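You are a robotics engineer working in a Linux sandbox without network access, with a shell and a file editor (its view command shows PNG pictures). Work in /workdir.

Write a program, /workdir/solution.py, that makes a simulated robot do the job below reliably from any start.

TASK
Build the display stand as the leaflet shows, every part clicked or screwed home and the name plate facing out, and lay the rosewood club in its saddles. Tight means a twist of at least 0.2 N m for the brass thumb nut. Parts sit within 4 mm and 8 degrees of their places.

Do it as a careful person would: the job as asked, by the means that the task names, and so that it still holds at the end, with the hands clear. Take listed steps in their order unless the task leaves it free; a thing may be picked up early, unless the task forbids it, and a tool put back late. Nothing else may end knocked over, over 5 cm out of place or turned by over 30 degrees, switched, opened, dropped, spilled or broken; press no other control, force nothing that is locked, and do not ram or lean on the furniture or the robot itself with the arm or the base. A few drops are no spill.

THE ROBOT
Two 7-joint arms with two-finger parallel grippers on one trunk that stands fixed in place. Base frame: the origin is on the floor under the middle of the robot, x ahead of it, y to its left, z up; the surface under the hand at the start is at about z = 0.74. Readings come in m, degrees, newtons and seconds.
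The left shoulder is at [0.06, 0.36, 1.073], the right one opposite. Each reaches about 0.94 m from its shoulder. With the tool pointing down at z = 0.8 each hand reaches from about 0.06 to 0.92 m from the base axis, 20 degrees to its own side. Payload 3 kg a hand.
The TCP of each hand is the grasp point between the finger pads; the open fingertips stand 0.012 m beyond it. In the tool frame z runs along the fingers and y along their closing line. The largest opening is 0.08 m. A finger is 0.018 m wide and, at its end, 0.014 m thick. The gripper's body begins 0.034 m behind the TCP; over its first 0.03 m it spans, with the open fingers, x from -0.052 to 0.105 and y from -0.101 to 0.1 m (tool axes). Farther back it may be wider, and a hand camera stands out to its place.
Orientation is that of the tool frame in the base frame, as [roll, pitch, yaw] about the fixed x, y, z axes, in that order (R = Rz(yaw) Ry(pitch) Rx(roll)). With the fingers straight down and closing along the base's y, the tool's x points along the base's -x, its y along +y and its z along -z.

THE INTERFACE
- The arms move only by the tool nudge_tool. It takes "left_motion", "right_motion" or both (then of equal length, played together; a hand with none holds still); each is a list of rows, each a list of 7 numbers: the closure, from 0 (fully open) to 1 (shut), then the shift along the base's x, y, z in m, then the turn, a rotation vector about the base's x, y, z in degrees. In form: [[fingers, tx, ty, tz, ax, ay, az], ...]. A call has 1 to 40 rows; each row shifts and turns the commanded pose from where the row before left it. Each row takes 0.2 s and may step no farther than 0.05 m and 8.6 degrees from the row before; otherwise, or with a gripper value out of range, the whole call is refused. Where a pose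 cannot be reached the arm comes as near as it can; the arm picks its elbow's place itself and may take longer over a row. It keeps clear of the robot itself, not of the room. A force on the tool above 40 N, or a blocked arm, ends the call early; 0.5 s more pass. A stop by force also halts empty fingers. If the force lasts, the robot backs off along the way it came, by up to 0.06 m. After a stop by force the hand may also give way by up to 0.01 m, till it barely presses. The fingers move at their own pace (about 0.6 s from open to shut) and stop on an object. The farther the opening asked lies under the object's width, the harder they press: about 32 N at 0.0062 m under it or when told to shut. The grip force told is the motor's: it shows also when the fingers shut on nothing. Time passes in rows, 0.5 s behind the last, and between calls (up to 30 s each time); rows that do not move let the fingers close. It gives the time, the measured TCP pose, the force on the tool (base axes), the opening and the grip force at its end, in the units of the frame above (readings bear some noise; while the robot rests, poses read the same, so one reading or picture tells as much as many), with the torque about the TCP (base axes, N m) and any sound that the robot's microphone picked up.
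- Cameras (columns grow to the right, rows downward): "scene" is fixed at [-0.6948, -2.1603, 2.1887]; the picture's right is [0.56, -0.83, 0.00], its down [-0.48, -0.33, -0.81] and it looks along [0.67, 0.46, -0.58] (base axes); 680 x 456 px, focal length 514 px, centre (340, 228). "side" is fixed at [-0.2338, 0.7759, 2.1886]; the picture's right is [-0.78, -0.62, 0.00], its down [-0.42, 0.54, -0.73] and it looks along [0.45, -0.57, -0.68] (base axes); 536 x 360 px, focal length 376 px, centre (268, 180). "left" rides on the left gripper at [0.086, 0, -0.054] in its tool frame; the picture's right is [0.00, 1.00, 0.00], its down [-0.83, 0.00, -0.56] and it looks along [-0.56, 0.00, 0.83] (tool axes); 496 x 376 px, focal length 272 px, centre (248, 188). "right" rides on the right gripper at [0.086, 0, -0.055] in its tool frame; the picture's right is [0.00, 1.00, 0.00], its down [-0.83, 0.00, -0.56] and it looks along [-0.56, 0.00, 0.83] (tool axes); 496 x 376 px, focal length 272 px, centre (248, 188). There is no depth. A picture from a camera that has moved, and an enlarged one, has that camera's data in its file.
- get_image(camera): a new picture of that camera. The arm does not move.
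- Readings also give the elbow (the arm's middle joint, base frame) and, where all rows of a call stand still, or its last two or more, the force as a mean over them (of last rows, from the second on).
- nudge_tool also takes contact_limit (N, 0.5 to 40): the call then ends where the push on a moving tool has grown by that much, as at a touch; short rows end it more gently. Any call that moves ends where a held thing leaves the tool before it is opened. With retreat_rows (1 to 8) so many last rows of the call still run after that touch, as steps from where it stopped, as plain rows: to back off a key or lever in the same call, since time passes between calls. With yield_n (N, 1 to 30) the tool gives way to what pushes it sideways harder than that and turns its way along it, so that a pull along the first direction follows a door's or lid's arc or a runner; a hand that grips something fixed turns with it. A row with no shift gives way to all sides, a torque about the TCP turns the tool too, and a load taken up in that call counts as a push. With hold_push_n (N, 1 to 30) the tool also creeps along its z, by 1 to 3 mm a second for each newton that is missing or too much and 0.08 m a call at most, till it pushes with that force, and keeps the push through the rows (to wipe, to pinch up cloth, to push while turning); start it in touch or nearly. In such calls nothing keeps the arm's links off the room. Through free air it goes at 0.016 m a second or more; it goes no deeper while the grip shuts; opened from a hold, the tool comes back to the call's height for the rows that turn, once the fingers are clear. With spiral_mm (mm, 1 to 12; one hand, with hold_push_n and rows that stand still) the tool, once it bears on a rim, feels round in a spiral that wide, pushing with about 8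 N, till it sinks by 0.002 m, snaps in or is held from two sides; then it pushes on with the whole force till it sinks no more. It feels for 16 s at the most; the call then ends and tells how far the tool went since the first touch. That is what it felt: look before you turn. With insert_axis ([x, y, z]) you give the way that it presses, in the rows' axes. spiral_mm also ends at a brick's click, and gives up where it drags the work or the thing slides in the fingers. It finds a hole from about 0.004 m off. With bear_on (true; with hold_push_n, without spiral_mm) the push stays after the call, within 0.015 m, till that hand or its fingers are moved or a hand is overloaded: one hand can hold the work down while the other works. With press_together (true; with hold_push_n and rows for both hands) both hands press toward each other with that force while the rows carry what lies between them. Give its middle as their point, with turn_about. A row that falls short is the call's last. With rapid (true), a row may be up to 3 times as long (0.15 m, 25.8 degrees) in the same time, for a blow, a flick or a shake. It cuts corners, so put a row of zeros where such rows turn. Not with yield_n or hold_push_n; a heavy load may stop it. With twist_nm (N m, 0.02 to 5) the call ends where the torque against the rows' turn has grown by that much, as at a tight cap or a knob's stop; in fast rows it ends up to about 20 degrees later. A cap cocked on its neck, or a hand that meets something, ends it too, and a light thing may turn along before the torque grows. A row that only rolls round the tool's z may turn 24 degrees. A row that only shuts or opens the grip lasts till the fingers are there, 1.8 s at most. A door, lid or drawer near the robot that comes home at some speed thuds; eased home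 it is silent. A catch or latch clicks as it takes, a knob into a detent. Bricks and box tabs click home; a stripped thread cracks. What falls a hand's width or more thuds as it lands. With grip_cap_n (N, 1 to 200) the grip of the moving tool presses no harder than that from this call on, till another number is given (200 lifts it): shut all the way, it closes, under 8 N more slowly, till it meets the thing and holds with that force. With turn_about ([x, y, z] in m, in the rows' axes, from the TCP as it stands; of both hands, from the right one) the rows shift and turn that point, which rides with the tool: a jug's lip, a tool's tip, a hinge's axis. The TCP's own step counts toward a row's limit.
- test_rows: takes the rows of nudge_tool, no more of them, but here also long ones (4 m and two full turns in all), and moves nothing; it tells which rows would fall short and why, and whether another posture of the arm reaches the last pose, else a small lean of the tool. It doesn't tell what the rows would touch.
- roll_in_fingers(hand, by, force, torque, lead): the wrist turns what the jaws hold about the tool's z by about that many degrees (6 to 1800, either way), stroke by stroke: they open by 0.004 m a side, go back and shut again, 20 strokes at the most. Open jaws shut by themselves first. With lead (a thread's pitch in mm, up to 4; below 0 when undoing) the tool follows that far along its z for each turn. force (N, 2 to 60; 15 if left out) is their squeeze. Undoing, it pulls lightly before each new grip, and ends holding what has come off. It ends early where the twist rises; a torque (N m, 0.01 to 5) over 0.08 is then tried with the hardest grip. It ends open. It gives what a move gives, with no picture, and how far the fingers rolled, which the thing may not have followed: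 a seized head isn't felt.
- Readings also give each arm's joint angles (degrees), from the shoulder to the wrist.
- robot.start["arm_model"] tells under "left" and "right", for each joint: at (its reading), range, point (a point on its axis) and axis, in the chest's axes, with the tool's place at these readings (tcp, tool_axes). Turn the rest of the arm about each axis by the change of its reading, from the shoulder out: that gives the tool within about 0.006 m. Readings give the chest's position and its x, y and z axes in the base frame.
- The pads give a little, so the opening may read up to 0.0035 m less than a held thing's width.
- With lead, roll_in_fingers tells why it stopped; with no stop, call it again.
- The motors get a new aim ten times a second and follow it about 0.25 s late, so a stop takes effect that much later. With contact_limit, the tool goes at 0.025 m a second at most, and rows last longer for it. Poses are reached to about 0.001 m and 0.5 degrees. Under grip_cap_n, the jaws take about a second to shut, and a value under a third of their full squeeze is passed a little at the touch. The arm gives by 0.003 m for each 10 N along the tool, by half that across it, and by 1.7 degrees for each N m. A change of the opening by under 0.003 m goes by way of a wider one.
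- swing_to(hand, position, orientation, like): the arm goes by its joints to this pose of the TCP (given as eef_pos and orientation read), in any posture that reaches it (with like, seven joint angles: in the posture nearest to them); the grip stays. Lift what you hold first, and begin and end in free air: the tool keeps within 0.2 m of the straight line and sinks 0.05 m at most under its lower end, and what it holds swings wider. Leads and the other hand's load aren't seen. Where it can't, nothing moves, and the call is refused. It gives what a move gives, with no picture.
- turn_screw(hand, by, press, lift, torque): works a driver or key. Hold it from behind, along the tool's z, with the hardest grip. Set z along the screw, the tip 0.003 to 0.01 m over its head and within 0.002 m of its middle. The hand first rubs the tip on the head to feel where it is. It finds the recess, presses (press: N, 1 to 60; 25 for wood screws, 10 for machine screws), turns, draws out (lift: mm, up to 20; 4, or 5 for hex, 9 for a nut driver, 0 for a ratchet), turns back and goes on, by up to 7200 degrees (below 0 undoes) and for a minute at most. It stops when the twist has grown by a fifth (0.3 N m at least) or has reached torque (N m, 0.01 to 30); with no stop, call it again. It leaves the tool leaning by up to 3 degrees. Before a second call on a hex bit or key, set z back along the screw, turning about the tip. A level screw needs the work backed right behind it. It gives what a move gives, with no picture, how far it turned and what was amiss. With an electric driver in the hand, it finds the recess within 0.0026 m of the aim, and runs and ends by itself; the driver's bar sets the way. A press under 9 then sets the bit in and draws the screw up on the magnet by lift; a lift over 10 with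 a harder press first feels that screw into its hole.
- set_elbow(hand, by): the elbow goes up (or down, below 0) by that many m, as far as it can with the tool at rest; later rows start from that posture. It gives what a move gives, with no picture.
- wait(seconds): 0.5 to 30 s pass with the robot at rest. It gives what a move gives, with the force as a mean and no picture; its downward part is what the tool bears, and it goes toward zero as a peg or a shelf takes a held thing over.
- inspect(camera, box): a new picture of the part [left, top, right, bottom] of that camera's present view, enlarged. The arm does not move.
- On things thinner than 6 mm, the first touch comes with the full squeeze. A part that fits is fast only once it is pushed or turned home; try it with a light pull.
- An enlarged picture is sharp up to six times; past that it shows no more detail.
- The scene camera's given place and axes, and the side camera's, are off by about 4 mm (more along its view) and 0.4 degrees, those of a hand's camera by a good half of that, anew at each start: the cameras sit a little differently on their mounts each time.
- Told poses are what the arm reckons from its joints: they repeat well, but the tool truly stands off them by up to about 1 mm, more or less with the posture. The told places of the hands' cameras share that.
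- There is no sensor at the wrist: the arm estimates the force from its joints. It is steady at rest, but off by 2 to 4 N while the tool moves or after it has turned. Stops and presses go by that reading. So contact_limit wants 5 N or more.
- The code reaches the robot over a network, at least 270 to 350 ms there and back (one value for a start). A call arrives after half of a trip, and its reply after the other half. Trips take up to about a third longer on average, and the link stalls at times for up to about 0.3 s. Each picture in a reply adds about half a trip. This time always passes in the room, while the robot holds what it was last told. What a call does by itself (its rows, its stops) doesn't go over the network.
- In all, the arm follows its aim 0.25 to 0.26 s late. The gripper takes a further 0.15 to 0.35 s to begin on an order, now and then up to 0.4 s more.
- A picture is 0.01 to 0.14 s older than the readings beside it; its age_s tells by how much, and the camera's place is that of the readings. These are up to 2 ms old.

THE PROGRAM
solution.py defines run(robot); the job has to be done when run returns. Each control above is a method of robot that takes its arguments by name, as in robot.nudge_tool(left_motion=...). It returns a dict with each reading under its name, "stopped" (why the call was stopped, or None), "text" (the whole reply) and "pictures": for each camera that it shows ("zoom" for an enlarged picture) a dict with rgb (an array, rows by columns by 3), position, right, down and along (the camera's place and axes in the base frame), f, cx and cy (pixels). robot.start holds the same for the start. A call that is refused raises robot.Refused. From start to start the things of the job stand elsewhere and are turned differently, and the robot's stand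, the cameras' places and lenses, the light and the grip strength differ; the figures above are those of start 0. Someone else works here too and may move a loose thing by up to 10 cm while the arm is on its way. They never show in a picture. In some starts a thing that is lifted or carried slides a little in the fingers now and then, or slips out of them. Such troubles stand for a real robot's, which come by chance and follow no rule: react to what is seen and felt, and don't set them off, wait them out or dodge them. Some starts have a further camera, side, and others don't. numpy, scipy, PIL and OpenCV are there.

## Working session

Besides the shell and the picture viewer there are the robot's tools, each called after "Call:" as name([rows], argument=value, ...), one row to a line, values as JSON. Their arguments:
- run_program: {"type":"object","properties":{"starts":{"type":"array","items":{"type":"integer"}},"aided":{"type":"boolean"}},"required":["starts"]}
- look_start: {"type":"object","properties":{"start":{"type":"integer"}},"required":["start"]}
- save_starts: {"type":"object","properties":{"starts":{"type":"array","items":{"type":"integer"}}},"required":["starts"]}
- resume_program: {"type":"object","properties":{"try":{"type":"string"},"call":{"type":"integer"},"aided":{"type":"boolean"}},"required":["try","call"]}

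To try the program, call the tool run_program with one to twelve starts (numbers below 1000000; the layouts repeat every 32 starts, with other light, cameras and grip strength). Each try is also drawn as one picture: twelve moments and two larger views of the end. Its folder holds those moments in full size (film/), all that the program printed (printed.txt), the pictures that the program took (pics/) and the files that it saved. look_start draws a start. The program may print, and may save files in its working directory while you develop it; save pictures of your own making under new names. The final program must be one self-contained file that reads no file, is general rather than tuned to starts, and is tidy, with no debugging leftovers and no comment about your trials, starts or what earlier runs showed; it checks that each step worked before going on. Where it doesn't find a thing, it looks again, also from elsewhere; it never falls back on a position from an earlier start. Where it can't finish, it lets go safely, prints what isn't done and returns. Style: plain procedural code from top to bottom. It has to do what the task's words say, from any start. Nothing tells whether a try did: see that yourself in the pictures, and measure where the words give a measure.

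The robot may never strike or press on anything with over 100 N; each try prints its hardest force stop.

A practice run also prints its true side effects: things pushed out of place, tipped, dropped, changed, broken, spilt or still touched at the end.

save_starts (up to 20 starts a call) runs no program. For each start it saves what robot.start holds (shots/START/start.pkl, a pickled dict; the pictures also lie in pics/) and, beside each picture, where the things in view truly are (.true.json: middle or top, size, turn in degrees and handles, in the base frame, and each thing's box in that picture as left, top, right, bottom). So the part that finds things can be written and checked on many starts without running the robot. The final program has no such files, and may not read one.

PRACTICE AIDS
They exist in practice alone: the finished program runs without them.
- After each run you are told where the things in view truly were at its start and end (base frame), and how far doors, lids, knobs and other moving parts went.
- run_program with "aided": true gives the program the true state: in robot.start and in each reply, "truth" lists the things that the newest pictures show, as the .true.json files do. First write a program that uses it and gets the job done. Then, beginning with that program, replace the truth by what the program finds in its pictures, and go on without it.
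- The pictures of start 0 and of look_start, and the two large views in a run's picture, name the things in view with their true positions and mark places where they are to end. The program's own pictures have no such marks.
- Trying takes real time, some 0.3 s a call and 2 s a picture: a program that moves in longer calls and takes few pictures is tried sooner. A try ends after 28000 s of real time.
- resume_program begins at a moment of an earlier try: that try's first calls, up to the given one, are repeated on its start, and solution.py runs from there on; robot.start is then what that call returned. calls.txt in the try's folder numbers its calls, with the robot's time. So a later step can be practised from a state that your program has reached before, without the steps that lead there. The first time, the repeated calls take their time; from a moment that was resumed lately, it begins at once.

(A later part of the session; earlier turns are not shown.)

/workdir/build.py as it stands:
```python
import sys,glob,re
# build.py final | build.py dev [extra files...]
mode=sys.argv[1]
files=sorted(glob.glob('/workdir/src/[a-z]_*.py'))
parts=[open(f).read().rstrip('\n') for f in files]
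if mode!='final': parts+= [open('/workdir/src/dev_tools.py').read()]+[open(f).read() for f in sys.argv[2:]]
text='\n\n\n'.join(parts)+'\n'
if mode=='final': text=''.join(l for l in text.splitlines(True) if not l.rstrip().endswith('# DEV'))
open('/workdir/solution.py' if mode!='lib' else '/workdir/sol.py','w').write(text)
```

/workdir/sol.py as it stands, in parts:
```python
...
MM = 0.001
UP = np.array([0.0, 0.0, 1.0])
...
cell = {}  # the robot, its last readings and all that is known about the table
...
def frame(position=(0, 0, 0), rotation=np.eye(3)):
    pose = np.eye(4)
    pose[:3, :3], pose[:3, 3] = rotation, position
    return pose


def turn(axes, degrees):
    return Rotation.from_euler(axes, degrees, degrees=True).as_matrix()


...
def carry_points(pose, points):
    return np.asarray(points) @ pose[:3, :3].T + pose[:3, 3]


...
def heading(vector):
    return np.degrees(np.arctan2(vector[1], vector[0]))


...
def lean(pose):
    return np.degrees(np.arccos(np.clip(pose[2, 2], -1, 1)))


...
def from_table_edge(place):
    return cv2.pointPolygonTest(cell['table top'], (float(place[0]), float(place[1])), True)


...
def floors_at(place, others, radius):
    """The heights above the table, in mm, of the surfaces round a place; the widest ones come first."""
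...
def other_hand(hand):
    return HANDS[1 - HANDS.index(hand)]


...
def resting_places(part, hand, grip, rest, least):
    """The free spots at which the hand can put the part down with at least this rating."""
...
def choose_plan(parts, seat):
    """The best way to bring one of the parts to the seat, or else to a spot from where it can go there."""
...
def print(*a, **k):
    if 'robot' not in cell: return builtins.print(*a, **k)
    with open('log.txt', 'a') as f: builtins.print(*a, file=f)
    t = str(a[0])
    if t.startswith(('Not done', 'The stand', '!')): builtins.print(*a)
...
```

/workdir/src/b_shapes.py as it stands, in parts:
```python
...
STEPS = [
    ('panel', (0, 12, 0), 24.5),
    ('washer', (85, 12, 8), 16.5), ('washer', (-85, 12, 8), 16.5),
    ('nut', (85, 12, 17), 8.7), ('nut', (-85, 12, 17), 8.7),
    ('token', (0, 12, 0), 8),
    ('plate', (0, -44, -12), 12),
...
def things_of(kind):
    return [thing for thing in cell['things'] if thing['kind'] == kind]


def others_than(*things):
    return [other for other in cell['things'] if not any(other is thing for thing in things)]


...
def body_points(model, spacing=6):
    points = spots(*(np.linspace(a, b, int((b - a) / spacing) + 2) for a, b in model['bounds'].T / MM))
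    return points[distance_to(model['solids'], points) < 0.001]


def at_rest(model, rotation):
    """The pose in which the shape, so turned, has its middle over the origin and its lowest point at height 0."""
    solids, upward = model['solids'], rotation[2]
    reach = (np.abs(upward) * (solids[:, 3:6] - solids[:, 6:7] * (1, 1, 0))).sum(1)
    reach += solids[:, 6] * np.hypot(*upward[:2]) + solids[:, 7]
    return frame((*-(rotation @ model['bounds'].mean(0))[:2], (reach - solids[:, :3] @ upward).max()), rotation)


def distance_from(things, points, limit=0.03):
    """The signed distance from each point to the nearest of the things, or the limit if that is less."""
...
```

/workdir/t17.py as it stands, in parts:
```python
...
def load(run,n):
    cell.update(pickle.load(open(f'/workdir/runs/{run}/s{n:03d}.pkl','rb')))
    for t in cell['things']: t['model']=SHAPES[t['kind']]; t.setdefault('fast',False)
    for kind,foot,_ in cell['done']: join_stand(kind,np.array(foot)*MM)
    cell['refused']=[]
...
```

```bash
cd /workdir && cat > t19.py <<'E'
from t17 import *
import glob,re
rng=np.random.default_rng(int(sys.argv[1]))
REST={'washer':[(0,0),(0,180)],'nut':[(0,0),(0,90),(0,165)],'token':[(0,0),(0,90),(0,180)],'concho':[(0,44),(0,150)],
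 'slim pillar':[(0,90),(90,90)],'stout pillar':[(0,90),(90,90),(0,180)],'small saddle':[(0,0),(0,90),(90,90),(0,180)],'large saddle':[(0,0),(90,90),(0,180),(0,90)],
 'plate':[(0,90),(0,-90),(0,180)],'panel':[(0,0)]}
snaps=[]
for run in ('030_start102','030_start103','030_start104','030_start98','030_start92','030_start77'):
    lines=open(f'runs/{run}/log.txt').read().split('\n')
    snaps+=[(run,int(lines[i+1].split()[1])) for i,l in enumerate(lines) if l.startswith('STEP')]
for trial in range(int(sys.argv[2])):
    run,n=snaps[rng.integers(len(snaps))]; cell.clear(); load(run,n); kind,foot,_=STEPS[len(cell['done'])]
    if kind not in REST: continue
    part=things_of(kind)[0]; cell['things']=[t for t in cell['things'] if t is part or t['kind']!=kind]
    seat=cell['stand']['pose']@frame(np.array(foot)*MM); rest=REST[kind][rng.integers(len(REST[kind]))]; src=part['pose'][:2,3].copy()
    for k in range(300):
        u=rng.random(); xy=src*u+seat[:2,3]*(1-u)+rng.normal(0,0.04,2)
        fl=floors_at(xy,others_than(part),8)[0]
        pose=frame((*xy,cell['table']+fl*MM),turn('z',rng.uniform(0,360)))@at_rest(part['model'],turn('zx',rest))
        P=carry_points(pose,np.vstack([body_points(part['model']),part['model']['edges'][:,:3]]))
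        if fl<34 and distance_from(others_than(part),P+0.001*UP).min()>0 and from_table_edge(xy)>0.02: break
    part['pose']=pose; chain=[]; t0=time.time()
    for a in range(6):
        p=next(filter(None,itertools.chain([choose_plan([part],seat)],map(righting_plan,[part]),map(dragging_plan,[part]))),None)
        if p is None: chain.append('**NONE**'); break
        chain.append(f"{p['aim']}{p['hand'][0].upper()}:{p['cost']:.1f}")
        if p['aim']=='seat': break
        if p['aim']=='other hand':
            q=next(resting_places(part,other_hand(p['hand']),p['taken'],np.eye(3),0.3),None)
            if q is None: chain.append('**NOSPOT**'); break
            part['pose']=q
        elif p['aim']=='table' and lean(p['target'])<=part['model']['steady']+1: part['pose']=frame((*p['target'][:2,3],cell['table']),turn('z',heading(p['target'][:3,0])))
        else: part['pose']=p['target']
    else: chain.append('**LOOP**')
    print(trial,run[9:],n,kind,rest,'floor',fl,xy.round(3),' '.join(chain),round(time.time()-t0),flush=True)
    if '**' in chain[-1]: pickle.dump((run,n,pose),open(f'mc_{sys.argv[1]}_{trial}.pkl','wb'))
E
sed -i 's/^SUBSETS = .*/SUBSETS = [((0, 1, 3), ("panel", "washer", "nut")), ((0, 5, 7, 8), ("token", "concho")), ((6, 7, 1), ("plate", "concho")), ((9, 10, 11, 12, 13), ("club", "slim pillar"))]/; s/((6, 7, 1), /((6, 7, 8), /' x_drop.py && python build.py dev x_drop.py && (OMP_NUM_THREADS=1 nice -n 19 python t19.py 1 200 > o1.txt 2>&1 &); sleep 60; cat o1.txt
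```

```text
0 104 593 stout pillar (90, 90) floor 23 [ 0.63  -0.164] tableL:1.3 seatL:0.0 14
1 77 960 small saddle (0, 90) floor 24 [0.845 0.354] tableL:1.9 seatL:0.0 2
2 98 356 nut (0, 90) floor 0 [0.421 0.021] other handL:0.0 **NOSPOT** 4
3 102 77 washer (0, 180) floor 0 [ 0.889 -0.358] other handR:0.4 seatL:0.5 1
4 92 418 token (0, 180) floor 23 [0.736 0.161] other handL:0.0 seatR:0.1 3
5 104 550 concho (0, 150) floor 4 [ 0.467 -0.28 ] other handR:0.1 seatL:0.0 3
6 102 793 small saddle (0, 0) floor 24 [0.707 0.186] seatL:0.5 1
7 77 793 token (0, 90) floor 0 [0.857 0.634] tableL:0.8 seatL:0.2 1
8 92 75 washer (0, 180) floor 0 [ 0.875 -0.141] other handR:1.4 seatL:0.6 1
9 103 486 concho (0, 150) floor 0 [ 0.674 -0.016] other handL:0.1 seatR:0.2 3
10 102 692 concho (0, 150) floor 4 [ 0.592 -0.376] other handR:0.0 seatL:0.1 1
11 102 692 concho (0, 150) floor 0 [ 0.567 -0.254] other handR:0.7 seatL:0.1 3
12 98 578 plate (0, -90) floor 23 [0.549 0.316] other handL:0.0 seatR:0.1 2
13 92 468 concho (0, 44) floor 0 [ 0.573 -0.268] dragR:0.9 tableR:0.8 seatR:0.0 13
14 103 410 token (0, 180) floor 0 [0.557 0.131] other handR:0.0 seatL:0.5 4
15 102 756 stout pillar (90, 90) floor 24 [0.764 0.114] other handL:0.2 seatR:0.0 1
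```

Call:
run_program(starts=[130,132,134,137,140,143,146,149,152,155], aided=true)

```text
start 130: the program ran to its end; ended at 629 s after 259 calls; force stops 0; side effects: stand concho on the floor; picture: runs/032_start130/film.png
truly, at the start (base frame, m): walnut plinth middle [0.593, 0.138, 0.764], turned -91.0 degrees; red leather panel middle [0.583, -0.18, 0.755], turned 0.0 degrees; wooden token middle [0.503, 0.673, 0.751], turned -104.0 degrees; silver washer middle [0.73, -0.01, 0.744], turned 103.0 degrees; name plate middle [0.429, 0.494, 0.764], turned -90.0 degrees; silver washer middle [0.583, -0.365, 0.744], turned -114.0 degrees; rosewood club middle [0.458, 0.14, 0.774], turned -90.0 degrees; slim pillar middle [0.769, 0.397, 0.777], turned 102.0 degrees; brass thumb nut middle [0.754, -0.147, 0.748], turned -46.0 degrees; brass thumb nut middle [0.378, -0.241, 0.748], turned -47.0 degrees; stout pillar middle [0.659, 0.459, 0.782], turned -90.0 degrees; small saddle middle [0.753, 0.598, 0.752], turned 113.0 degrees; large saddle middle [0.559, 0.462, 0.756], turned -90.0 degrees; brass tray middle [0.558, -0.222, 0.747], turned -90.0 degrees; pillar tray middle [0.544, 0.494, 0.748], turned -90.0 degrees
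truly, at the end (base frame, m): walnut plinth middle [0.593, 0.138, 0.764], turned -91.0 degrees; red leather panel middle [0.583, -0.18, 0.755], turned 0.0 degrees; wooden token middle [0.503, 0.673, 0.751], turned -104.0 degrees; silver washer middle [0.73, -0.01, 0.744], turned 103.0 degrees; name plate middle [0.429, 0.494, 0.764], turned -90.0 degrees; silver washer middle [0.583, -0.365, 0.744], turned -114.0 degrees; rosewood club middle [0.467, 0.19, 0.76], turned -106.0 degrees; slim pillar middle [0.607, 0.313, 0.79], turned 89.0 degrees; brass thumb nut middle [0.754, -0.147, 0.748], turned -46.0 degrees; brass thumb nut middle [0.378, -0.241, 0.748], turned -47.0 degrees; stout pillar middle [0.603, -0.037, 0.79], turned -91.0 degrees; small saddle middle [0.607, 0.313, 0.832], turned 89.0 degrees; silver concho middle [0.465, -0.372, 0.753], turned 58.0 degrees; large saddle middle [0.603, -0.037, 0.832], turned -91.0 degrees; pillar tray middle [0.544, 0.494, 0.748], turned -90.0 degrees
truly, parts that move: brown carton left bottom flap turns from 90 (shut) to 0 (open) degrees: 0 at the start, 0 to 0 on the way, 0 at the end; brown carton back bottom flap turns from 90 (shut) to 0 (open) degrees: 0 at the start, 0 to 0 on the way, 0 at the end
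! SUBSET ['slim pillar', 'stout pillar', 'small saddle', 'large saddle', 'club']
! TEST DROP slim pillar [0.6263 0.3221 0.8523] 0.274
! SLIPPED slim pillar 66 [0.6078 0.3126 0.852 ] 0.0
! examine slim pillar [0.6077 0.3134] (array([0.6265, 0.3236, 0.7638]), 0)
! examine club [0.4589 0.1217] (array([0.4559, 0.1437, 0.744 ]), 1)
! examine club [0.4556 0.1429] (array([0.4591, 0.1429, 0.7385]), 1)
! TEST DROP club [0.5692 0.0699 0.9037] 0.217
! SLIPPED club 202 [0.6205 0.0769 0.9027] 0.0
! examine club [0.6018 0.1613] None
! examine club [0.392 0.084] (array([0.452 , 0.1993, 0.7892]), 145)
! FAILED club
Not done: club
! JUDGE ['club off [ -26.7 -135.1 -105.1] tilt 146 spin -15.0']

start 132: the program ran to its end; ended at 1749 s after 667 calls; force stops 0; side effects: none; picture: runs/032_start132/film.png
truly, at the start (base frame, m): walnut plinth middle [0.658, 0.031, 0.764], turned -91.0 degrees; red leather panel middle [0.633, -0.28, 0.755], turned 0.0 degrees; wooden token middle [0.545, 0.425, 0.755], turned -10.0 degrees; silver washer middle [0.778, -0.21, 0.744], turned 49.0 degrees; name plate middle [0.502, 0.415, 0.764], turned -94.0 degrees; silver washer middle [0.659, -0.457, 0.744], turned 21.0 degrees; rosewood club middle [0.485, 0.042, 0.774], turned -91.0 degrees; slim pillar middle [0.762, 0.573, 0.777], turned -22.0 degrees; brass thumb nut middle [0.733, -0.375, 0.752], turned -34.0 degrees; brass thumb nut middle [0.723, -0.465, 0.748], turned -83.0 degrees; stout pillar middle [0.773, 0.276, 0.777], turned 82.0 degrees; small saddle middle [0.772, 0.169, 0.752], turned 15.0 degrees; silver concho middle [0.567, -0.456, 0.753], turned 115.0 degrees; large saddle middle [0.63, 0.373, 0.756], turned -94.0 degrees; brass tray middle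 [0.608, -0.322, 0.747], turned -90.0 degrees; pillar tray middle [0.617, 0.406, 0.748], turned -94.0 degrees
truly, at the end (base frame, m): walnut plinth middle [0.658, 0.031, 0.764], turned -91.0 degrees; red leather panel middle [0.67, 0.031, 0.768], turned 89.0 degrees; wooden token middle [0.67, 0.032, 0.775], turned -91.0 degrees; silver washer middle [0.778, -0.21, 0.744], turned 49.0 degrees; name plate middle [0.502, 0.415, 0.764], turned -94.0 degrees; silver washer middle [0.659, -0.457, 0.744], turned 21.0 degrees; rosewood club middle [0.485, 0.042, 0.774], turned -91.0 degrees; slim pillar middle [0.762, 0.573, 0.777], turned -22.0 degrees; brass thumb nut middle [0.723, -0.465, 0.748], turned -83.0 degrees; stout pillar middle [0.773, 0.276, 0.777], turned 82.0 degrees; small saddle middle [0.772, 0.169, 0.752], turned 15.0 degrees; large saddle middle [0.63, 0.373, 0.756], turned -94.0 degrees; pillar tray middle [0.617, 0.406, 0.748], turned -94.0 degrees
truly, parts that move: brown carton back bottom flap turns from 90 (shut) to 0 (open) degrees: 0 at the start, 0 to 0 on the way, 0 at the end
! SUBSET ['panel', 'token', 'concho', 'concho']
! TEST DROP token [0.65   0.0583 0.8123] 0.25
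! SLIPPED token 90 [0.6702 0.0302 0.8111] 0.0
! examine token [0.67   0.0308] None
! examine token [0.688 0.024] None
! examine token [0.648 0.134] (array([0.6399, 0.0822, 0.7703]), 22)
! TEST DROP concho [ 0.6424 -0.2463  0.7983] 0.242
! SLIPPED concho 184 [ 0.6136 -0.0783  0.8112] 0.0
! examine concho [ 0.6136 -0.0772] None
! examine concho [ 0.5669 -0.4557] (array([ 0.567 , -0.4557,  0.7389]), 1)
! SLIPPED concho 247 [ 0.642  -0.2901  0.7896] 0.0
! examine concho [ 0.642  -0.2901] (array([ 0.6431, -0.2457,  0.7431]), 0)
! examine concho [ 0.5669 -0.4558] None
! examine concho [0.648 0.13 ] None
! examine concho [ 0.62  -0.338] (array([ 0.6277, -0.3254,  0.7454]), 43)
! TEST DROP concho [ 0.5979 -0.1914  0.8072] 0.198
! SLIPPED concho 353 [0.6152 0.1408 0.8105] 0.0
! examine concho [0.6159 0.1407] None
! examine concho [0.646 0.128] None
! examine concho [ 0.692 -0.054] None
! examine concho [0.644 0.084] None
! examine concho [ 0.656 -0.082] None
! examine concho [0.696 0.13 ] None
! examine concho [ 0.644 -0.038] None
! examine concho [ 0.696 -0.01 ] None
! examine concho [ 0.566 -0.28 ] None
! examine concho [ 0.5326 -0.1496] None
! examine concho [ 0.7513 -0.2506] None
! examine concho [ 0.4753 -0.3196] None
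! examine concho [ 0.4875 -0.3717] None
! examine concho [0.648 0.134] None
! examine concho [0.644 0.09 ] None
! examine concho [ 0.692 -0.066] None
! examine concho [ 0.694 -0.022] None
! examine concho [ 0.642 -0.018] None
! examine concho [ 0.65 -0.08] None
! examine concho [0.698 0.116] None
! examine concho [ 0.564 -0.28 ] None
! examine concho [ 0.5326 -0.1495] None
! examine concho [ 0.4754 -0.3194] None
! examine concho [ 0.4877 -0.3717] None
! examine concho [ 0.7509 -0.2521] None
! examine concho [ 0.4551 -0.3981] None
! FAILED concho
Not done: concho
! JUDGE ['concho unseen', 'concho unseen']

start 134: the program ran to its end; ended at 1778 s after 694 calls; force stops 0; side effects: none; picture: runs/032_start134/film.png
truly, at the start (base frame, m): walnut plinth middle [0.722, -0.022, 0.764], turned -88.0 degrees; red leather panel middle [0.683, -0.33, 0.755], turned 0.0 degrees; wooden token middle [0.912, 0.507, 0.751], turned -33.0 degrees; silver washer middle [0.865, -0.436, 0.744], turned 46.0 degrees; name plate middle [0.543, 0.352, 0.764], turned -90.0 degrees; silver washer middle [0.926, -0.36, 0.744], turned 139.0 degrees; rosewood club middle [0.54, -0.007, 0.774], turned -90.0 degrees; slim pillar middle [0.733, 0.539, 0.777], turned 84.0 degrees; brass thumb nut middle [0.843, -0.186, 0.748], turned 144.0 degrees; brass thumb nut middle [0.692, -0.507, 0.748], turned 80.0 degrees; silver concho middle [0.609, -0.443, 0.757], turned 176.0 degrees; stout pillar middle [0.773, 0.317, 0.782], turned -90.0 degrees; small saddle middle [0.527, 0.486, 0.752], turned 67.0 degrees; silver concho middle [0.537, -0.308, 0.757], turned 177.0 degrees; large saddle middle [0.673, 0.32, 0.756], turned -90.0 degrees; brass tray middle [0.658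, -0.372, 0.747], turned -90.0 degrees
truly, at the end (base frame, m): walnut plinth middle [0.722, -0.022, 0.764], turned -88.0 degrees; red leather panel middle [0.733, -0.022, 0.768], turned 92.0 degrees; wooden token middle [0.733, -0.022, 0.775], turned -89.0 degrees; silver washer middle [0.865, -0.436, 0.744], turned 46.0 degrees; name plate middle [0.543, 0.352, 0.764], turned -90.0 degrees; silver washer middle [0.926, -0.36, 0.744], turned 139.0 degrees; rosewood club middle [0.54, -0.007, 0.774], turned -90.0 degrees; slim pillar middle [0.733, 0.539, 0.777], turned 84.0 degrees; brass thumb nut middle [0.843, -0.186, 0.748], turned 144.0 degrees; brass thumb nut middle [0.692, -0.507, 0.748], turned 80.0 degrees; silver concho middle [0.66, -0.021, 0.777], turned -134.0 degrees; stout pillar middle [0.773, 0.317, 0.782], turned -90.0 degrees; small saddle middle [0.527, 0.486, 0.752], turned 67.0 degrees; silver concho middle [0.685, -0.134, 0.768], turned 158.0 degrees; large saddle middle [0.673, 0.32, 0.756], turned -90.0 degrees
! SUBSET ['panel', 'token', 'concho', 'concho']
! TEST DROP token [0.7368 0.1353 0.8066] 0.285
! SLIPPED token 92 [0.6051 0.0504 0.7926] 0.0
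! examine token [0.6056 0.0503] None
! examine token [ 0.75  -0.022] None
! examine token [ 0.708 -0.036] None
! examine token [ 0.616 -0.33 ] None
! examine token [ 0.76  -0.066] None
! examine token [ 0.746 -0.33 ] None
! examine token [ 0.75  -0.136] None
! examine token [0.706 0.078] None
! examine token [0.754 0.074] None
! examine token [ 0.912  -0.3565] None
! examine token [ 0.8563 -0.4393] None
! examine token [ 0.6897 -0.5122] None
! examine token [ 0.75 -0.02] None
! examine token [ 0.708 -0.034] None
! examine token [ 0.616 -0.33 ] None
! examine token [ 0.76  -0.064] None
! examine token [ 0.746 -0.33 ] None
! examine token [0.706 0.078] None
! examine token [ 0.748 -0.136] None
! examine token [0.75  0.086] (array([0.7364, 0.1353, 0.7631]), 0)
! TEST DROP concho [ 0.6679 -0.1755  0.8107] 0.216
! SLIPPED concho 360 [ 0.6838 -0.1334  0.8111] 0.0
! examine concho [ 0.6843 -0.1336] (array([ 0.668 , -0.1758,  0.7629]), 1)
! TEST DROP concho [ 0.6607 -0.0217  0.81  ] 0.209
! SLIPPED concho 402 [0.6743 0.0858 0.81  ] 0.0
! examine concho [0.6746 0.0852] None
! examine concho [ 0.614 -0.33 ] None
! examine concho [ 0.76  -0.068] None
! examine concho [ 0.746 -0.33 ] None
! examine concho [ 0.75  -0.136] None
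! examine concho [0.706 0.078] None
! examine concho [0.752 0.08 ] None
! examine concho [ 0.716 -0.04 ] None
! examine concho [0.756 0.036] None
! examine concho [ 0.853  -0.4399] None
! examine concho [ 0.534  -0.4187] None
! examine concho [ 0.5236 -0.3682] None
! examine concho [ 0.746 -0.33 ] None
! examine concho [ 0.612 -0.33 ] None
! examine concho [ 0.76  -0.078] None
! examine concho [ 0.75  -0.136] None
! examine concho [0.706 0.08 ] None
! examine concho [0.754 0.072] None
! examine concho [ 0.716 -0.04 ] None
! examine concho [0.756 0.028] None
! examine concho [ 0.8531 -0.4402] None
! examine concho [ 0.6921 -0.5042] None
! examine concho [ 0.523  -0.3671] None
! FAILED concho
Not done: concho
! JUDGE ['concho off [106.8 -19.9   9.4] tilt 0 spin 0']

start 137: the program ran to its end; ended at 774 s after 317 calls; force stops 0; side effects: none; picture: runs/032_start137/film.png
truly, at the start (base frame, m): walnut plinth middle [0.659, 0.01, 0.764], turned -95.0 degrees; red leather panel middle [0.633, -0.33, 0.755], turned 0.0 degrees; wooden token middle [0.583, 0.508, 0.751], turned -150.0 degrees; silver washer middle [0.821, -0.338, 0.744], turned 13.0 degrees; name plate middle [0.493, 0.352, 0.764], turned -90.0 degrees; silver washer middle [0.626, -0.41, 0.748], turned -18.0 degrees; rosewood club middle [0.5, -0.017, 0.774], turned -90.0 degrees; slim pillar middle [0.794, 0.233, 0.777], turned -98.0 degrees; brass thumb nut middle [0.506, -0.5, 0.748], turned -93.0 degrees; brass thumb nut middle [0.484, -0.326, 0.752], turned 57.0 degrees; silver concho middle [0.626, -0.506, 0.753], turned -105.0 degrees; stout pillar middle [0.429, 0.334, 0.778], turned 68.0 degrees; small saddle middle [0.829, 0.389, 0.752], turned 55.0 degrees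; silver concho middle [0.777, -0.496, 0.753], turned 31.0 degrees; large saddle middle [0.701, 0.523, 0.752], turned -100.0 degrees; brass tray middle [0.608, -0.372, 0.747], turned -90.0 degrees
truly, at the end (base frame, m): walnut plinth middle [0.659, 0.01, 0.764], turned -95.0 degrees; red leather panel middle [0.633, -0.33, 0.755], turned 0.0 degrees; wooden token middle [0.583, 0.508, 0.751], turned -150.0 degrees; silver washer middle [0.821, -0.338, 0.744], turned 13.0 degrees; name plate middle [0.493, 0.352, 0.764], turned -90.0 degrees; silver washer middle [0.626, -0.41, 0.748], turned -18.0 degrees; rosewood club middle [0.665, 0.044, 0.869], turned -96.0 degrees; slim pillar middle [0.685, 0.184, 0.79], turned 85.0 degrees; brass thumb nut middle [0.506, -0.5, 0.748], turned -93.0 degrees; brass thumb nut middle [0.484, -0.326, 0.752], turned 57.0 degrees; silver concho middle [0.626, -0.506, 0.753], turned -105.0 degrees; stout pillar middle [0.657, -0.165, 0.79], turned 86.0 degrees; small saddle middle [0.685, 0.184, 0.832], turned -95.0 degrees; silver concho middle [0.777, -0.496, 0.753], turned 31.0 degrees; large saddle middle [0.657, -0.165, 0.832], turned -95.0 degrees; brass tray middle [0.608, -0.372, 0.747], turned -90.0 degrees
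! SUBSET ['slim pillar', 'stout pillar', 'small saddle', 'large saddle', 'club']
! TEST DROP slim pillar [0.7593 0.2169 0.8525] 0.359
! SLIPPED slim pillar 66 [0.6876 0.1827 0.8532] 0.0
! examine slim pillar [0.6868 0.1831] None
! examine slim pillar [0.772 0.196] (array([0.7566, 0.2061, 0.7553]), 90)
! examine stout pillar [0.4279 0.3343] (array([0.4316, 0.3342, 0.7406]), 4)
! examine club [ 0.5004 -0.0174] (array([ 0.5003, -0.0171,  0.7399]), 1)
! TEST DROP club [ 0.6626 -0.0456  0.9016] 0.263
! SLIPPED club 306 [ 0.6824 -0.0524  0.9018] 0.0
! examine club [0.6692 0.0322] (array([0.6833, 0.153 , 0.8168]), 100)
! FAILED club
Not done: club
! JUDGE ['club off [-11.3  -5.2   3.9] tilt 10 spin -1.0']

start 140: the program ran to its end; ended at 1041 s after 417 calls; force stops 0; side effects: none; picture: runs/032_start140/film.png
truly, at the start (base frame, m): walnut plinth middle [0.71, -0.005, 0.764], turned -89.0 degrees; red leather panel middle [0.683, -0.33, 0.755], turned 0.0 degrees; wooden token middle [0.671, 0.506, 0.751], turned -35.0 degrees; silver washer middle [0.645, -0.512, 0.744], turned -71.0 degrees; silver washer middle [0.797, -0.506, 0.744], turned -65.0 degrees; rosewood club middle [0.543, -0.014, 0.774], turned -88.0 degrees; slim pillar middle [0.844, 0.501, 0.777], turned 55.0 degrees; brass thumb nut middle [0.548, -0.506, 0.748], turned 129.0 degrees; brass thumb nut middle [0.857, -0.301, 0.748], turned -153.0 degrees; silver concho middle [0.487, -0.504, 0.753], turned -169.0 degrees; stout pillar middle [0.773, 0.317, 0.782], turned -90.0 degrees; small saddle middle [0.683, 0.402, 0.756], turned -90.0 degrees; silver concho middle [0.731, -0.423, 0.757], turned -4.0 degrees; large saddle middle [0.673, 0.32, 0.756], turned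 -90.0 degrees; pillar tray middle [0.658, 0.352, 0.748], turned -90.0 degrees; leaflet middle [0.955, -0.041, 0.873], turned -97.0 degrees
truly, at the end (base frame, m): walnut plinth middle [0.71, -0.005, 0.764], turned -89.0 degrees; red leather panel middle [0.683, -0.33, 0.755], turned 0.0 degrees; wooden token middle [0.671, 0.506, 0.751], turned -35.0 degrees; silver washer middle [0.645, -0.512, 0.744], turned -71.0 degrees; name plate middle [0.667, -0.006, 0.772], turned -89.0 degrees; silver washer middle [0.797, -0.506, 0.744], turned -65.0 degrees; rosewood club middle [0.543, -0.014, 0.774], turned -88.0 degrees; slim pillar middle [0.844, 0.501, 0.777], turned 55.0 degrees; brass thumb nut middle [0.548, -0.506, 0.748], turned 129.0 degrees; brass thumb nut middle [0.857, -0.301, 0.748], turned -153.0 degrees; silver concho middle [0.666, 0.104, 0.768], turned -32.0 degrees; stout pillar middle [0.773, 0.317, 0.782], turned -90.0 degrees; small saddle middle [0.683, 0.402, 0.756], turned -90.0 degrees; large saddle middle [0.673, 0.32, 0.756], turned -90.0 degrees
truly, parts that move: brown carton back bottom flap turns from 90 (shut) to 0 (open) degrees: 0 at the start, 0 to 0 on the way, 0 at the end; brown carton left bottom flap turns from 90 (shut) to 0 (open) degrees: 0 at the start, 0 to 0 on the way, 0 at the end
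! SUBSET ['plate', 'concho', 'concho']
! examine plate [0.5434 0.3519] (array([0.5432, 0.3517, 0.7439]), 0)
! TEST DROP plate [0.5552 0.318  0.8189] 0.103
! SLIPPED plate 74 [ 0.6679 -0.0064  0.8262] 0.0
! examine plate [ 0.6677 -0.0061] None
! examine plate [0.518 0.302] (array([0.5614, 0.3166, 0.7568]), 90)
! examine plate [ 0.726  -0.5735] (array([ 0.7255, -0.5732,  0.7393]), 0)
! examine plate [ 0.4943 -0.1035] (array([ 0.4941, -0.1045,  0.7402]), 1)
! examine plate [ 0.6662 -0.0056] (array([ 0.6663, -0.0064,  0.7518]), 0)
! TEST DROP concho [ 0.5486 -0.4616  0.7985] 0.097
! SLIPPED concho 234 [ 0.671  -0.1164  0.8101] 0.0
! examine concho [ 0.6699 -0.1164] None
! examine concho [ 0.554 -0.482] (array([ 0.5536, -0.4671,  0.7413]), 41)
! TEST DROP concho [ 0.6502 -0.3353  0.8014] 0.198
! SLIPPED concho 321 [0.6677 0.1058 0.8105] 0.0
! examine concho [0.6675 0.105 ] None
! examine concho [ 0.698 -0.388] (array([ 0.7077, -0.3807,  0.7455]), 42)
The stand is built and the club is on it.
! JUDGE ['concho off [-219.8   -0.1    0.4] tilt 0 spin 0']

start 143: the program ran to its end; ended at 766 s after 334 calls; force stops 0; side effects: none; picture: runs/032_start143/film.png
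truly, at the start (base frame, m): walnut plinth middle [0.601, 0.133, 0.764], turned -87.0 degrees; red leather panel middle [0.583, -0.18, 0.755], turned 0.0 degrees; wooden token middle [0.612, 0.677, 0.751], turned -27.0 degrees; silver washer middle [0.813, -0.144, 0.744], turned 71.0 degrees; name plate middle [0.443, 0.502, 0.764], turned -90.0 degrees; silver washer middle [0.751, -0.284, 0.744], turned 138.0 degrees; rosewood club middle [0.458, 0.14, 0.774], turned -90.0 degrees; slim pillar middle [0.478, 0.575, 0.781], turned -88.0 degrees; brass thumb nut middle [0.715, -0.056, 0.748], turned 33.0 degrees; brass thumb nut middle [0.372, -0.246, 0.748], turned 137.0 degrees; silver concho middle [0.352, -0.147, 0.753], turned 45.0 degrees; stout pillar middle [0.673, 0.467, 0.782], turned -90.0 degrees; small saddle middle [0.718, 0.649, 0.752], turned -127.0 degrees; silver concho middle [0.368, -0.049, 0.753], turned 129.0 degrees; large saddle middle [0.573, 0.47, 0.756], turned -90.0 degrees; brass tray middle [0.558, -0.222, 0.747], turned -90.0 degrees
truly, at the end (base frame, m): walnut plinth middle [0.6, 0.132, 0.764], turned -87.0 degrees; red leather panel middle [0.583, -0.18, 0.755], turned 0.0 degrees; wooden token middle [0.612, 0.677, 0.751], turned -27.0 degrees; silver washer middle [0.813, -0.144, 0.744], turned 71.0 degrees; name plate middle [0.443, 0.502, 0.764], turned -90.0 degrees; silver washer middle [0.751, -0.284, 0.744], turned 138.0 degrees; rosewood club middle [0.608, 0.157, 0.866], turned -87.0 degrees; slim pillar middle [0.604, 0.308, 0.79], turned -87.0 degrees; brass thumb nut middle [0.715, -0.056, 0.748], turned 33.0 degrees; brass thumb nut middle [0.372, -0.246, 0.748], turned 137.0 degrees; silver concho middle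 [0.352, -0.147, 0.753], turned 45.0 degrees; stout pillar middle [0.621, -0.042, 0.79], turned -87.0 degrees; small saddle middle [0.604, 0.308, 0.832], turned -88.0 degrees; silver concho middle [0.368, -0.049, 0.753], turned 129.0 degrees; large saddle middle [0.621, -0.042, 0.832], turned -87.0 degrees; pillar tray middle [0.558, 0.502, 0.748], turned -90.0 degrees
! SUBSET ['slim pillar', 'stout pillar', 'small saddle', 'large saddle', 'club']
! TEST DROP slim pillar [0.5658 0.5011 0.8463] 0.214
! SLIPPED slim pillar 66 [0.6038 0.3077 0.8526] 0.0
! examine slim pillar [0.6042 0.3084] None
! examine slim pillar [0.552 0.546] (array([0.5662, 0.5115, 0.7551]), 88)
! examine club [0.4569 0.1398] (array([0.4579, 0.1403, 0.7384]), 1)
! TEST DROP club [0.525  0.0607 0.8812] 0.173
! SLIPPED club 245 [0.6307 0.0726 0.9006] 0.0
! examine club [0.6069 0.1554] None
! examine club [0.4506 0.1634] (array([0.4517, 0.1642, 0.7386]), 1)
! examine club [0.6074 0.1558] (array([0.6088, 0.157 , 0.8307]), 1)
The stand is built and the club is on it.
! JUDGE []

start 146: the program ran to its end; ended at 1168 s after 467 calls; force stops 0; side effects: none; picture: runs/032_start146/film.png
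truly, at the start (base frame, m): walnut plinth middle [0.621, 0.1, 0.764], turned -92.0 degrees; red leather panel middle [0.583, -0.23, 0.755], turned 0.0 degrees; wooden token middle [0.546, 0.621, 0.751], turned -58.0 degrees; silver washer middle [0.565, -0.413, 0.744], turned -175.0 degrees; name plate middle [0.443, 0.452, 0.764], turned -90.0 degrees; silver washer middle [0.759, -0.317, 0.744], turned 174.0 degrees; rosewood club middle [0.441, 0.086, 0.774], turned -90.0 degrees; slim pillar middle [0.673, 0.497, 0.782], turned -90.0 degrees; brass thumb nut middle [0.509, -0.42, 0.748], turned -30.0 degrees; brass thumb nut middle [0.369, -0.323, 0.748], turned 131.0 degrees; silver concho middle [0.432, -0.42, 0.753], turned -137.0 degrees; stout pillar middle [0.673, 0.417, 0.782], turned -90.0 degrees; small saddle middle [0.827, 0.548, 0.752], turned -5.0 degrees; silver concho middle [0.726, -0.428, 0.753], turned 36.0 degrees; large saddle middle [0.645, 0.608, 0.752], turned -57.0 degrees; brass tray middle [0.558, -0.272, 0.747], turned -90.0 degrees
truly, at the end (base frame, m): walnut plinth middle [0.624, 0.1, 0.764], turned -91.0 degrees; red leather panel middle [0.636, 0.1, 0.768], turned 88.0 degrees; wooden token middle [0.546, 0.621, 0.751], turned -58.0 degrees; silver washer middle [0.623, -0.078, 0.768], turned -152.0 degrees; name plate middle [0.443, 0.452, 0.764], turned -90.0 degrees; silver washer middle [0.634, 0.014, 0.776], turned -124.0 degrees; rosewood club middle [0.441, 0.086, 0.774], turned -90.0 degrees; slim pillar middle [0.673, 0.497, 0.782], turned -90.0 degrees; brass thumb nut middle [0.52, -0.405, 0.749], turned 22.0 degrees; brass thumb nut middle [0.634, 0.015, 0.789], turned 31.0 degrees; silver concho middle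 [0.432, -0.42, 0.753], turned -137.0 degrees; stout pillar middle [0.673, 0.417, 0.782], turned -90.0 degrees; small saddle middle [0.827, 0.548, 0.752], turned -5.0 degrees; silver concho middle [0.726, -0.428, 0.753], turned 36.0 degrees; large saddle middle [0.645, 0.608, 0.752], turned -57.0 degrees; pillar tray middle [0.558, 0.452, 0.748], turned -90.0 degrees
! SUBSET ['panel', 'washer', 'nut']
! TEST DROP panel [ 0.6642 -0.0805  0.8008] 0.312
! SLIPPED panel 66 [0.6323 0.099  0.8224] 0.0
! examine panel [0.6333 0.0987] None
! examine panel [ 0.656 -0.056] (array([ 0.664 , -0.0805,  0.7635]), 0)
! TEST DROP washer [ 0.6178 -0.0772  0.7905] 0.266
! SLIPPED washer 153 [0.6305 0.014  0.8144] 0.0
! examine washer [0.6302 0.0143] None
! examine washer [ 0.7594 -0.3176] (array([ 0.7591, -0.3174,  0.7394]), 1)
! TEST DROP nut [ 0.5216 -0.3708  0.7874] 0.165
! SLIPPED nut 242 [0.6314 0.015  0.8217] 0.0
! examine nut [0.631  0.0154] None
! examine nut [ 0.5196 -0.4057] (array([ 0.5193, -0.405 ,  0.7561]), 180)
The stand is built and the club is on it.
! JUDGE []

start 149: the program ran to its end; ended at 911 s after 375 calls; force stops 0; side effects: none; picture: runs/032_start149/film.png
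truly, at the start (base frame, m): walnut plinth middle [0.764, 0.127, 0.764], turned -91.0 degrees; red leather panel middle [0.733, -0.18, 0.755], turned 0.0 degrees; wooden token middle [0.776, 0.606, 0.751], turned 74.0 degrees; silver washer middle [0.589, -0.357, 0.744], turned 136.0 degrees; name plate middle [0.593, 0.502, 0.764], turned -90.0 degrees; silver washer middle [0.794, -0.261, 0.748], turned -139.0 degrees; rosewood club middle [0.579, 0.151, 0.774], turned -92.0 degrees; slim pillar middle [0.928, 0.567, 0.777], turned 22.0 degrees; brass thumb nut middle [0.915, -0.336, 0.748], turned -11.0 degrees; brass thumb nut middle [0.528, -0.208, 0.748], turned -9.0 degrees; silver concho middle [0.645, -0.257, 0.757], turned -87.0 degrees; stout pillar middle [0.823, 0.467, 0.782], turned -90.0 degrees; small saddle middle [0.733, 0.552, 0.756], turned -90.0 degrees; silver concho middle [0.872, -0.112, 0.753], turned -50.0 degrees; large saddle middle [0.723, 0.47, 0.756], turned -90.0 degrees; brass tray middle [0.708, -0.222, 0.747], turned -90.0 degrees
truly, at the end (base frame, m): walnut plinth middle [0.764, 0.127, 0.764], turned -90.0 degrees; red leather panel middle [0.733, -0.18, 0.755], turned 0.0 degrees; wooden token middle [0.776, 0.606, 0.751], turned 74.0 degrees; silver washer middle [0.589, -0.357, 0.744], turned 136.0 degrees; name plate middle [0.593, 0.502, 0.764], turned -90.0 degrees; silver washer middle [0.794, -0.261, 0.748], turned -139.0 degrees; rosewood club middle [0.774, 0.153, 0.866], turned -91.0 degrees; brass thumb nut middle [0.915, -0.336, 0.748], turned -11.0 degrees; brass thumb nut middle [0.528, -0.208, 0.748], turned -9.0 degrees; silver concho middle [0.645, -0.257, 0.757], turned -87.0 degrees; stout pillar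 middle [0.775, -0.048, 0.79], turned -90.0 degrees; small saddle middle [0.778, 0.302, 0.832], turned -91.0 degrees; silver concho middle [0.872, -0.112, 0.753], turned -50.0 degrees; large saddle middle [0.775, -0.048, 0.832], turned 90.0 degrees
truly, parts that move: brown carton left bottom flap turns from 90 (shut) to 0 (open) degrees: 0 at the start, 0 to 0 on the way, 0 at the end; brown carton back bottom flap turns from 90 (shut) to 0 (open) degrees: 0 at the start, 0 to 0 on the way, 0 at the end
! SUBSET ['slim pillar', 'stout pillar', 'small saddle', 'large saddle', 'club']
! TEST DROP slim pillar [0.8528 0.3209 0.8603] 0.357
! SLIPPED slim pillar 66 [0.6507 0.0519 0.8413] 0.0
! examine slim pillar [0.6505 0.0516] None
! examine slim pillar [0.846 0.308] (array([0.8375, 0.3053, 0.7543]), 90)
! examine slim pillar [0.5662 0.6807] (array([0.5283, 0.6822, 0.7548]), 90)
! examine club [0.5784 0.1519] (array([0.5784, 0.1508, 0.7389]), 0)
! TEST DROP club [0.6288 0.0659 0.8319] 0.133
! SLIPPED club 287 [0.7916 0.0659 0.9025] 0.0
! examine club [0.7718 0.1499] None
! examine club [0.604  0.1533] (array([0.6048, 0.1539, 0.7389]), 1)
! examine club [0.7724 0.1508] (array([0.7735, 0.154 , 0.8315]), 1)
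The stand is built and the club is on it.
! JUDGE ['club off [-2.9  1.8  0.9] tilt 0 spin -1.0']

start 152: the program ran to its end; ended at 544 s after 227 calls; force stops 0; side effects: none; picture: runs/032_start152/film.png
truly, at the start (base frame, m): walnut plinth middle [0.726, 0.005, 0.764], turned -88.0 degrees; red leather panel middle [0.683, -0.33, 0.755], turned 0.0 degrees; wooden token middle [0.623, 0.496, 0.751], turned 152.0 degrees; silver washer middle [0.512, -0.534, 0.744], turned -16.0 degrees; name plate middle [0.543, 0.352, 0.764], turned -90.0 degrees; silver washer middle [0.752, -0.526, 0.744], turned -32.0 degrees; rosewood club middle [0.558, -0.01, 0.774], turned -90.0 degrees; slim pillar middle [0.469, 0.202, 0.777], turned 153.0 degrees; brass thumb nut middle [0.537, -0.332, 0.752], turned -52.0 degrees; brass thumb nut middle [0.843, -0.21, 0.748], turned -18.0 degrees; stout pillar middle [0.773, 0.317, 0.782], turned -90.0 degrees; small saddle middle [0.758, 0.524, 0.752], turned -74.0 degrees; silver concho middle [0.599, -0.394, 0.757], turned -91.0 degrees; large saddle middle [0.673, 0.32, 0.756], turned -90.0 degrees; brass tray middle [0.658, -0.372, 0.747], turned -90.0 degrees; pillar tray middle [0.658, 0.352, 0.748], turned -90.0 degrees
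truly, at the end (base frame, m): walnut plinth middle [0.726, 0.005, 0.764], turned -88.0 degrees; red leather panel middle [0.683, -0.33, 0.755], turned 0.0 degrees; wooden token middle [0.623, 0.496, 0.751], turned 152.0 degrees; silver washer middle [0.512, -0.534, 0.744], turned -16.0 degrees; name plate middle [0.543, 0.352, 0.764], turned -90.0 degrees; silver washer middle [0.752, -0.526, 0.744], turned -32.0 degrees; rosewood club middle [0.612, 0.05, 0.78], turned -92.0 degrees; slim pillar middle [0.732, 0.181, 0.79], turned 92.0 degrees; brass thumb nut middle [0.537, -0.332, 0.752], turned -52.0 degrees; brass thumb nut middle [0.843, -0.21, 0.748], turned -18.0 degrees; silver concho middle [0.467, -0.374, 0.753], turned -52.0 degrees; stout pillar middle [0.745, -0.169, 0.79], turned 92.0 degrees; small saddle middle [0.732, 0.181, 0.832], turned -88.0 degrees; silver concho middle [0.599, -0.394, 0.757], turned -91.0 degrees; large saddle middle [0.745, -0.169, 0.832], turned -88.0 degrees
! SUBSET ['slim pillar', 'stout pillar', 'small saddle', 'large saddle', 'club']
! TEST DROP slim pillar [0.6583 0.1856 0.8524] 0.206
! SLIPPED slim pillar 65 [0.7319 0.1805 0.853 ] 0.0
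! examine slim pillar [0.7326 0.1808] (array([0.6579, 0.1859, 0.7636]), 0)
! examine club [ 0.5577 -0.0322] (array([ 0.5572, -0.01  ,  0.739 ]), 2)
! TEST DROP club [ 0.6955 -0.069   0.9038] 0.244
! SLIPPED club 214 [ 0.7554 -0.0559  0.9   ] 0.0
! examine club [0.7325 0.0279] (array([0.6155, 0.0175, 0.8003]), 85)
! FAILED club
Not done: club
! JUDGE ['club off [ -25.9 -120.6  -85.1] tilt 2 spin -4.0']

start 155: the program ran to its end; ended at 929 s after 399 calls; force stops 0; side effects: none; picture: runs/032_start155/film.png
truly, at the start (base frame, m): walnut plinth middle [0.672, 0.11, 0.764], turned -91.0 degrees; red leather panel middle [0.633, -0.23, 0.755], turned 0.0 degrees; wooden token middle [0.708, 0.59, 0.751], turned -125.0 degrees; silver washer middle [0.814, -0.209, 0.744], turned -34.0 degrees; name plate middle [0.493, 0.452, 0.764], turned -90.0 degrees; silver washer middle [0.657, -0.426, 0.744], turned -43.0 degrees; rosewood club middle [0.5, 0.083, 0.774], turned -90.0 degrees; slim pillar middle [0.723, 0.497, 0.782], turned -90.0 degrees; brass thumb nut middle [0.828, -0.417, 0.748], turned -140.0 degrees; stout pillar middle [0.87, 0.388, 0.777], turned -1.0 degrees; small saddle middle [0.631, 0.611, 0.752], turned 175.0 degrees; silver concho middle [0.641, -0.294, 0.757], turned -33.0 degrees; large saddle middle [0.623, 0.42, 0.756], turned -90.0 degrees; brass tray middle [0.608, -0.272, 0.747], turned -90.0 degrees; pillar tray middle [0.608, 0.452, 0.748], turned -90.0 degrees
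truly, at the end (base frame, m): walnut plinth middle [0.672, 0.11, 0.764], turned -91.0 degrees; red leather panel middle [0.685, 0.109, 0.768], turned 89.0 degrees; wooden token middle [0.685, 0.109, 0.775], turned -91.0 degrees; silver washer middle [0.814, -0.209, 0.744], turned -34.0 degrees; name plate middle [0.493, 0.452, 0.764], turned -90.0 degrees; silver washer middle [0.657, -0.426, 0.744], turned -43.0 degrees; rosewood club middle [0.5, 0.083, 0.774], turned -90.0 degrees; slim pillar middle [0.723, 0.497, 0.782], turned -90.0 degrees; brass thumb nut middle [0.828, -0.417, 0.748], turned -140.0 degrees; brass thumb nut middle [0.476, -0.426, 0.748], turned -41.0 degrees; stout pillar middle [0.87, 0.388, 0.777], turned -1.0 degrees; small saddle middle [0.631, 0.611, 0.752], turned 175.0 degrees; silver concho middle [0.632, 0.22, 0.768], turned -38.0 degrees; large saddle middle [0.623, 0.42, 0.756], turned -90.0 degrees; pillar tray middle [0.608, 0.452, 0.748], turned -90.0 degrees
! SUBSET ['panel', 'token', 'concho', 'concho']
! TEST DROP token [0.6739 0.2032 0.8287] 0.274
! SLIPPED token 89 [0.6848 0.1098 0.8134] 0.0
! examine token [0.6846 0.1098] None
! examine token [0.5416 0.249 ] (array([0.5422, 0.2484, 0.7399]), 1)
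! TEST DROP concho [ 0.6392 -0.2715  0.7902] 0.239
! SLIPPED concho 176 [ 0.6268 -0.0001  0.8111] 0.0
! examine concho [ 0.6273 -0.0004] None
! examine concho [ 0.4201 -0.1135] (array([ 0.4213, -0.1139,  0.7393]), 0)
! examine concho [ 0.4213 -0.1139] None
! examine concho [ 0.6391 -0.2708] (array([ 0.6394, -0.2708,  0.7439]), 0)
! TEST DROP concho [0.6355 0.1575 0.8104] 0.236
! SLIPPED concho 321 [0.6345 0.2207 0.8103] 0.0
! examine concho [0.6341 0.2202] None
! examine concho [0.66  0.204] (array([0.6363, 0.1577, 0.7637]), 0)
The stand is built and the club is on it.
! JUDGE []
```

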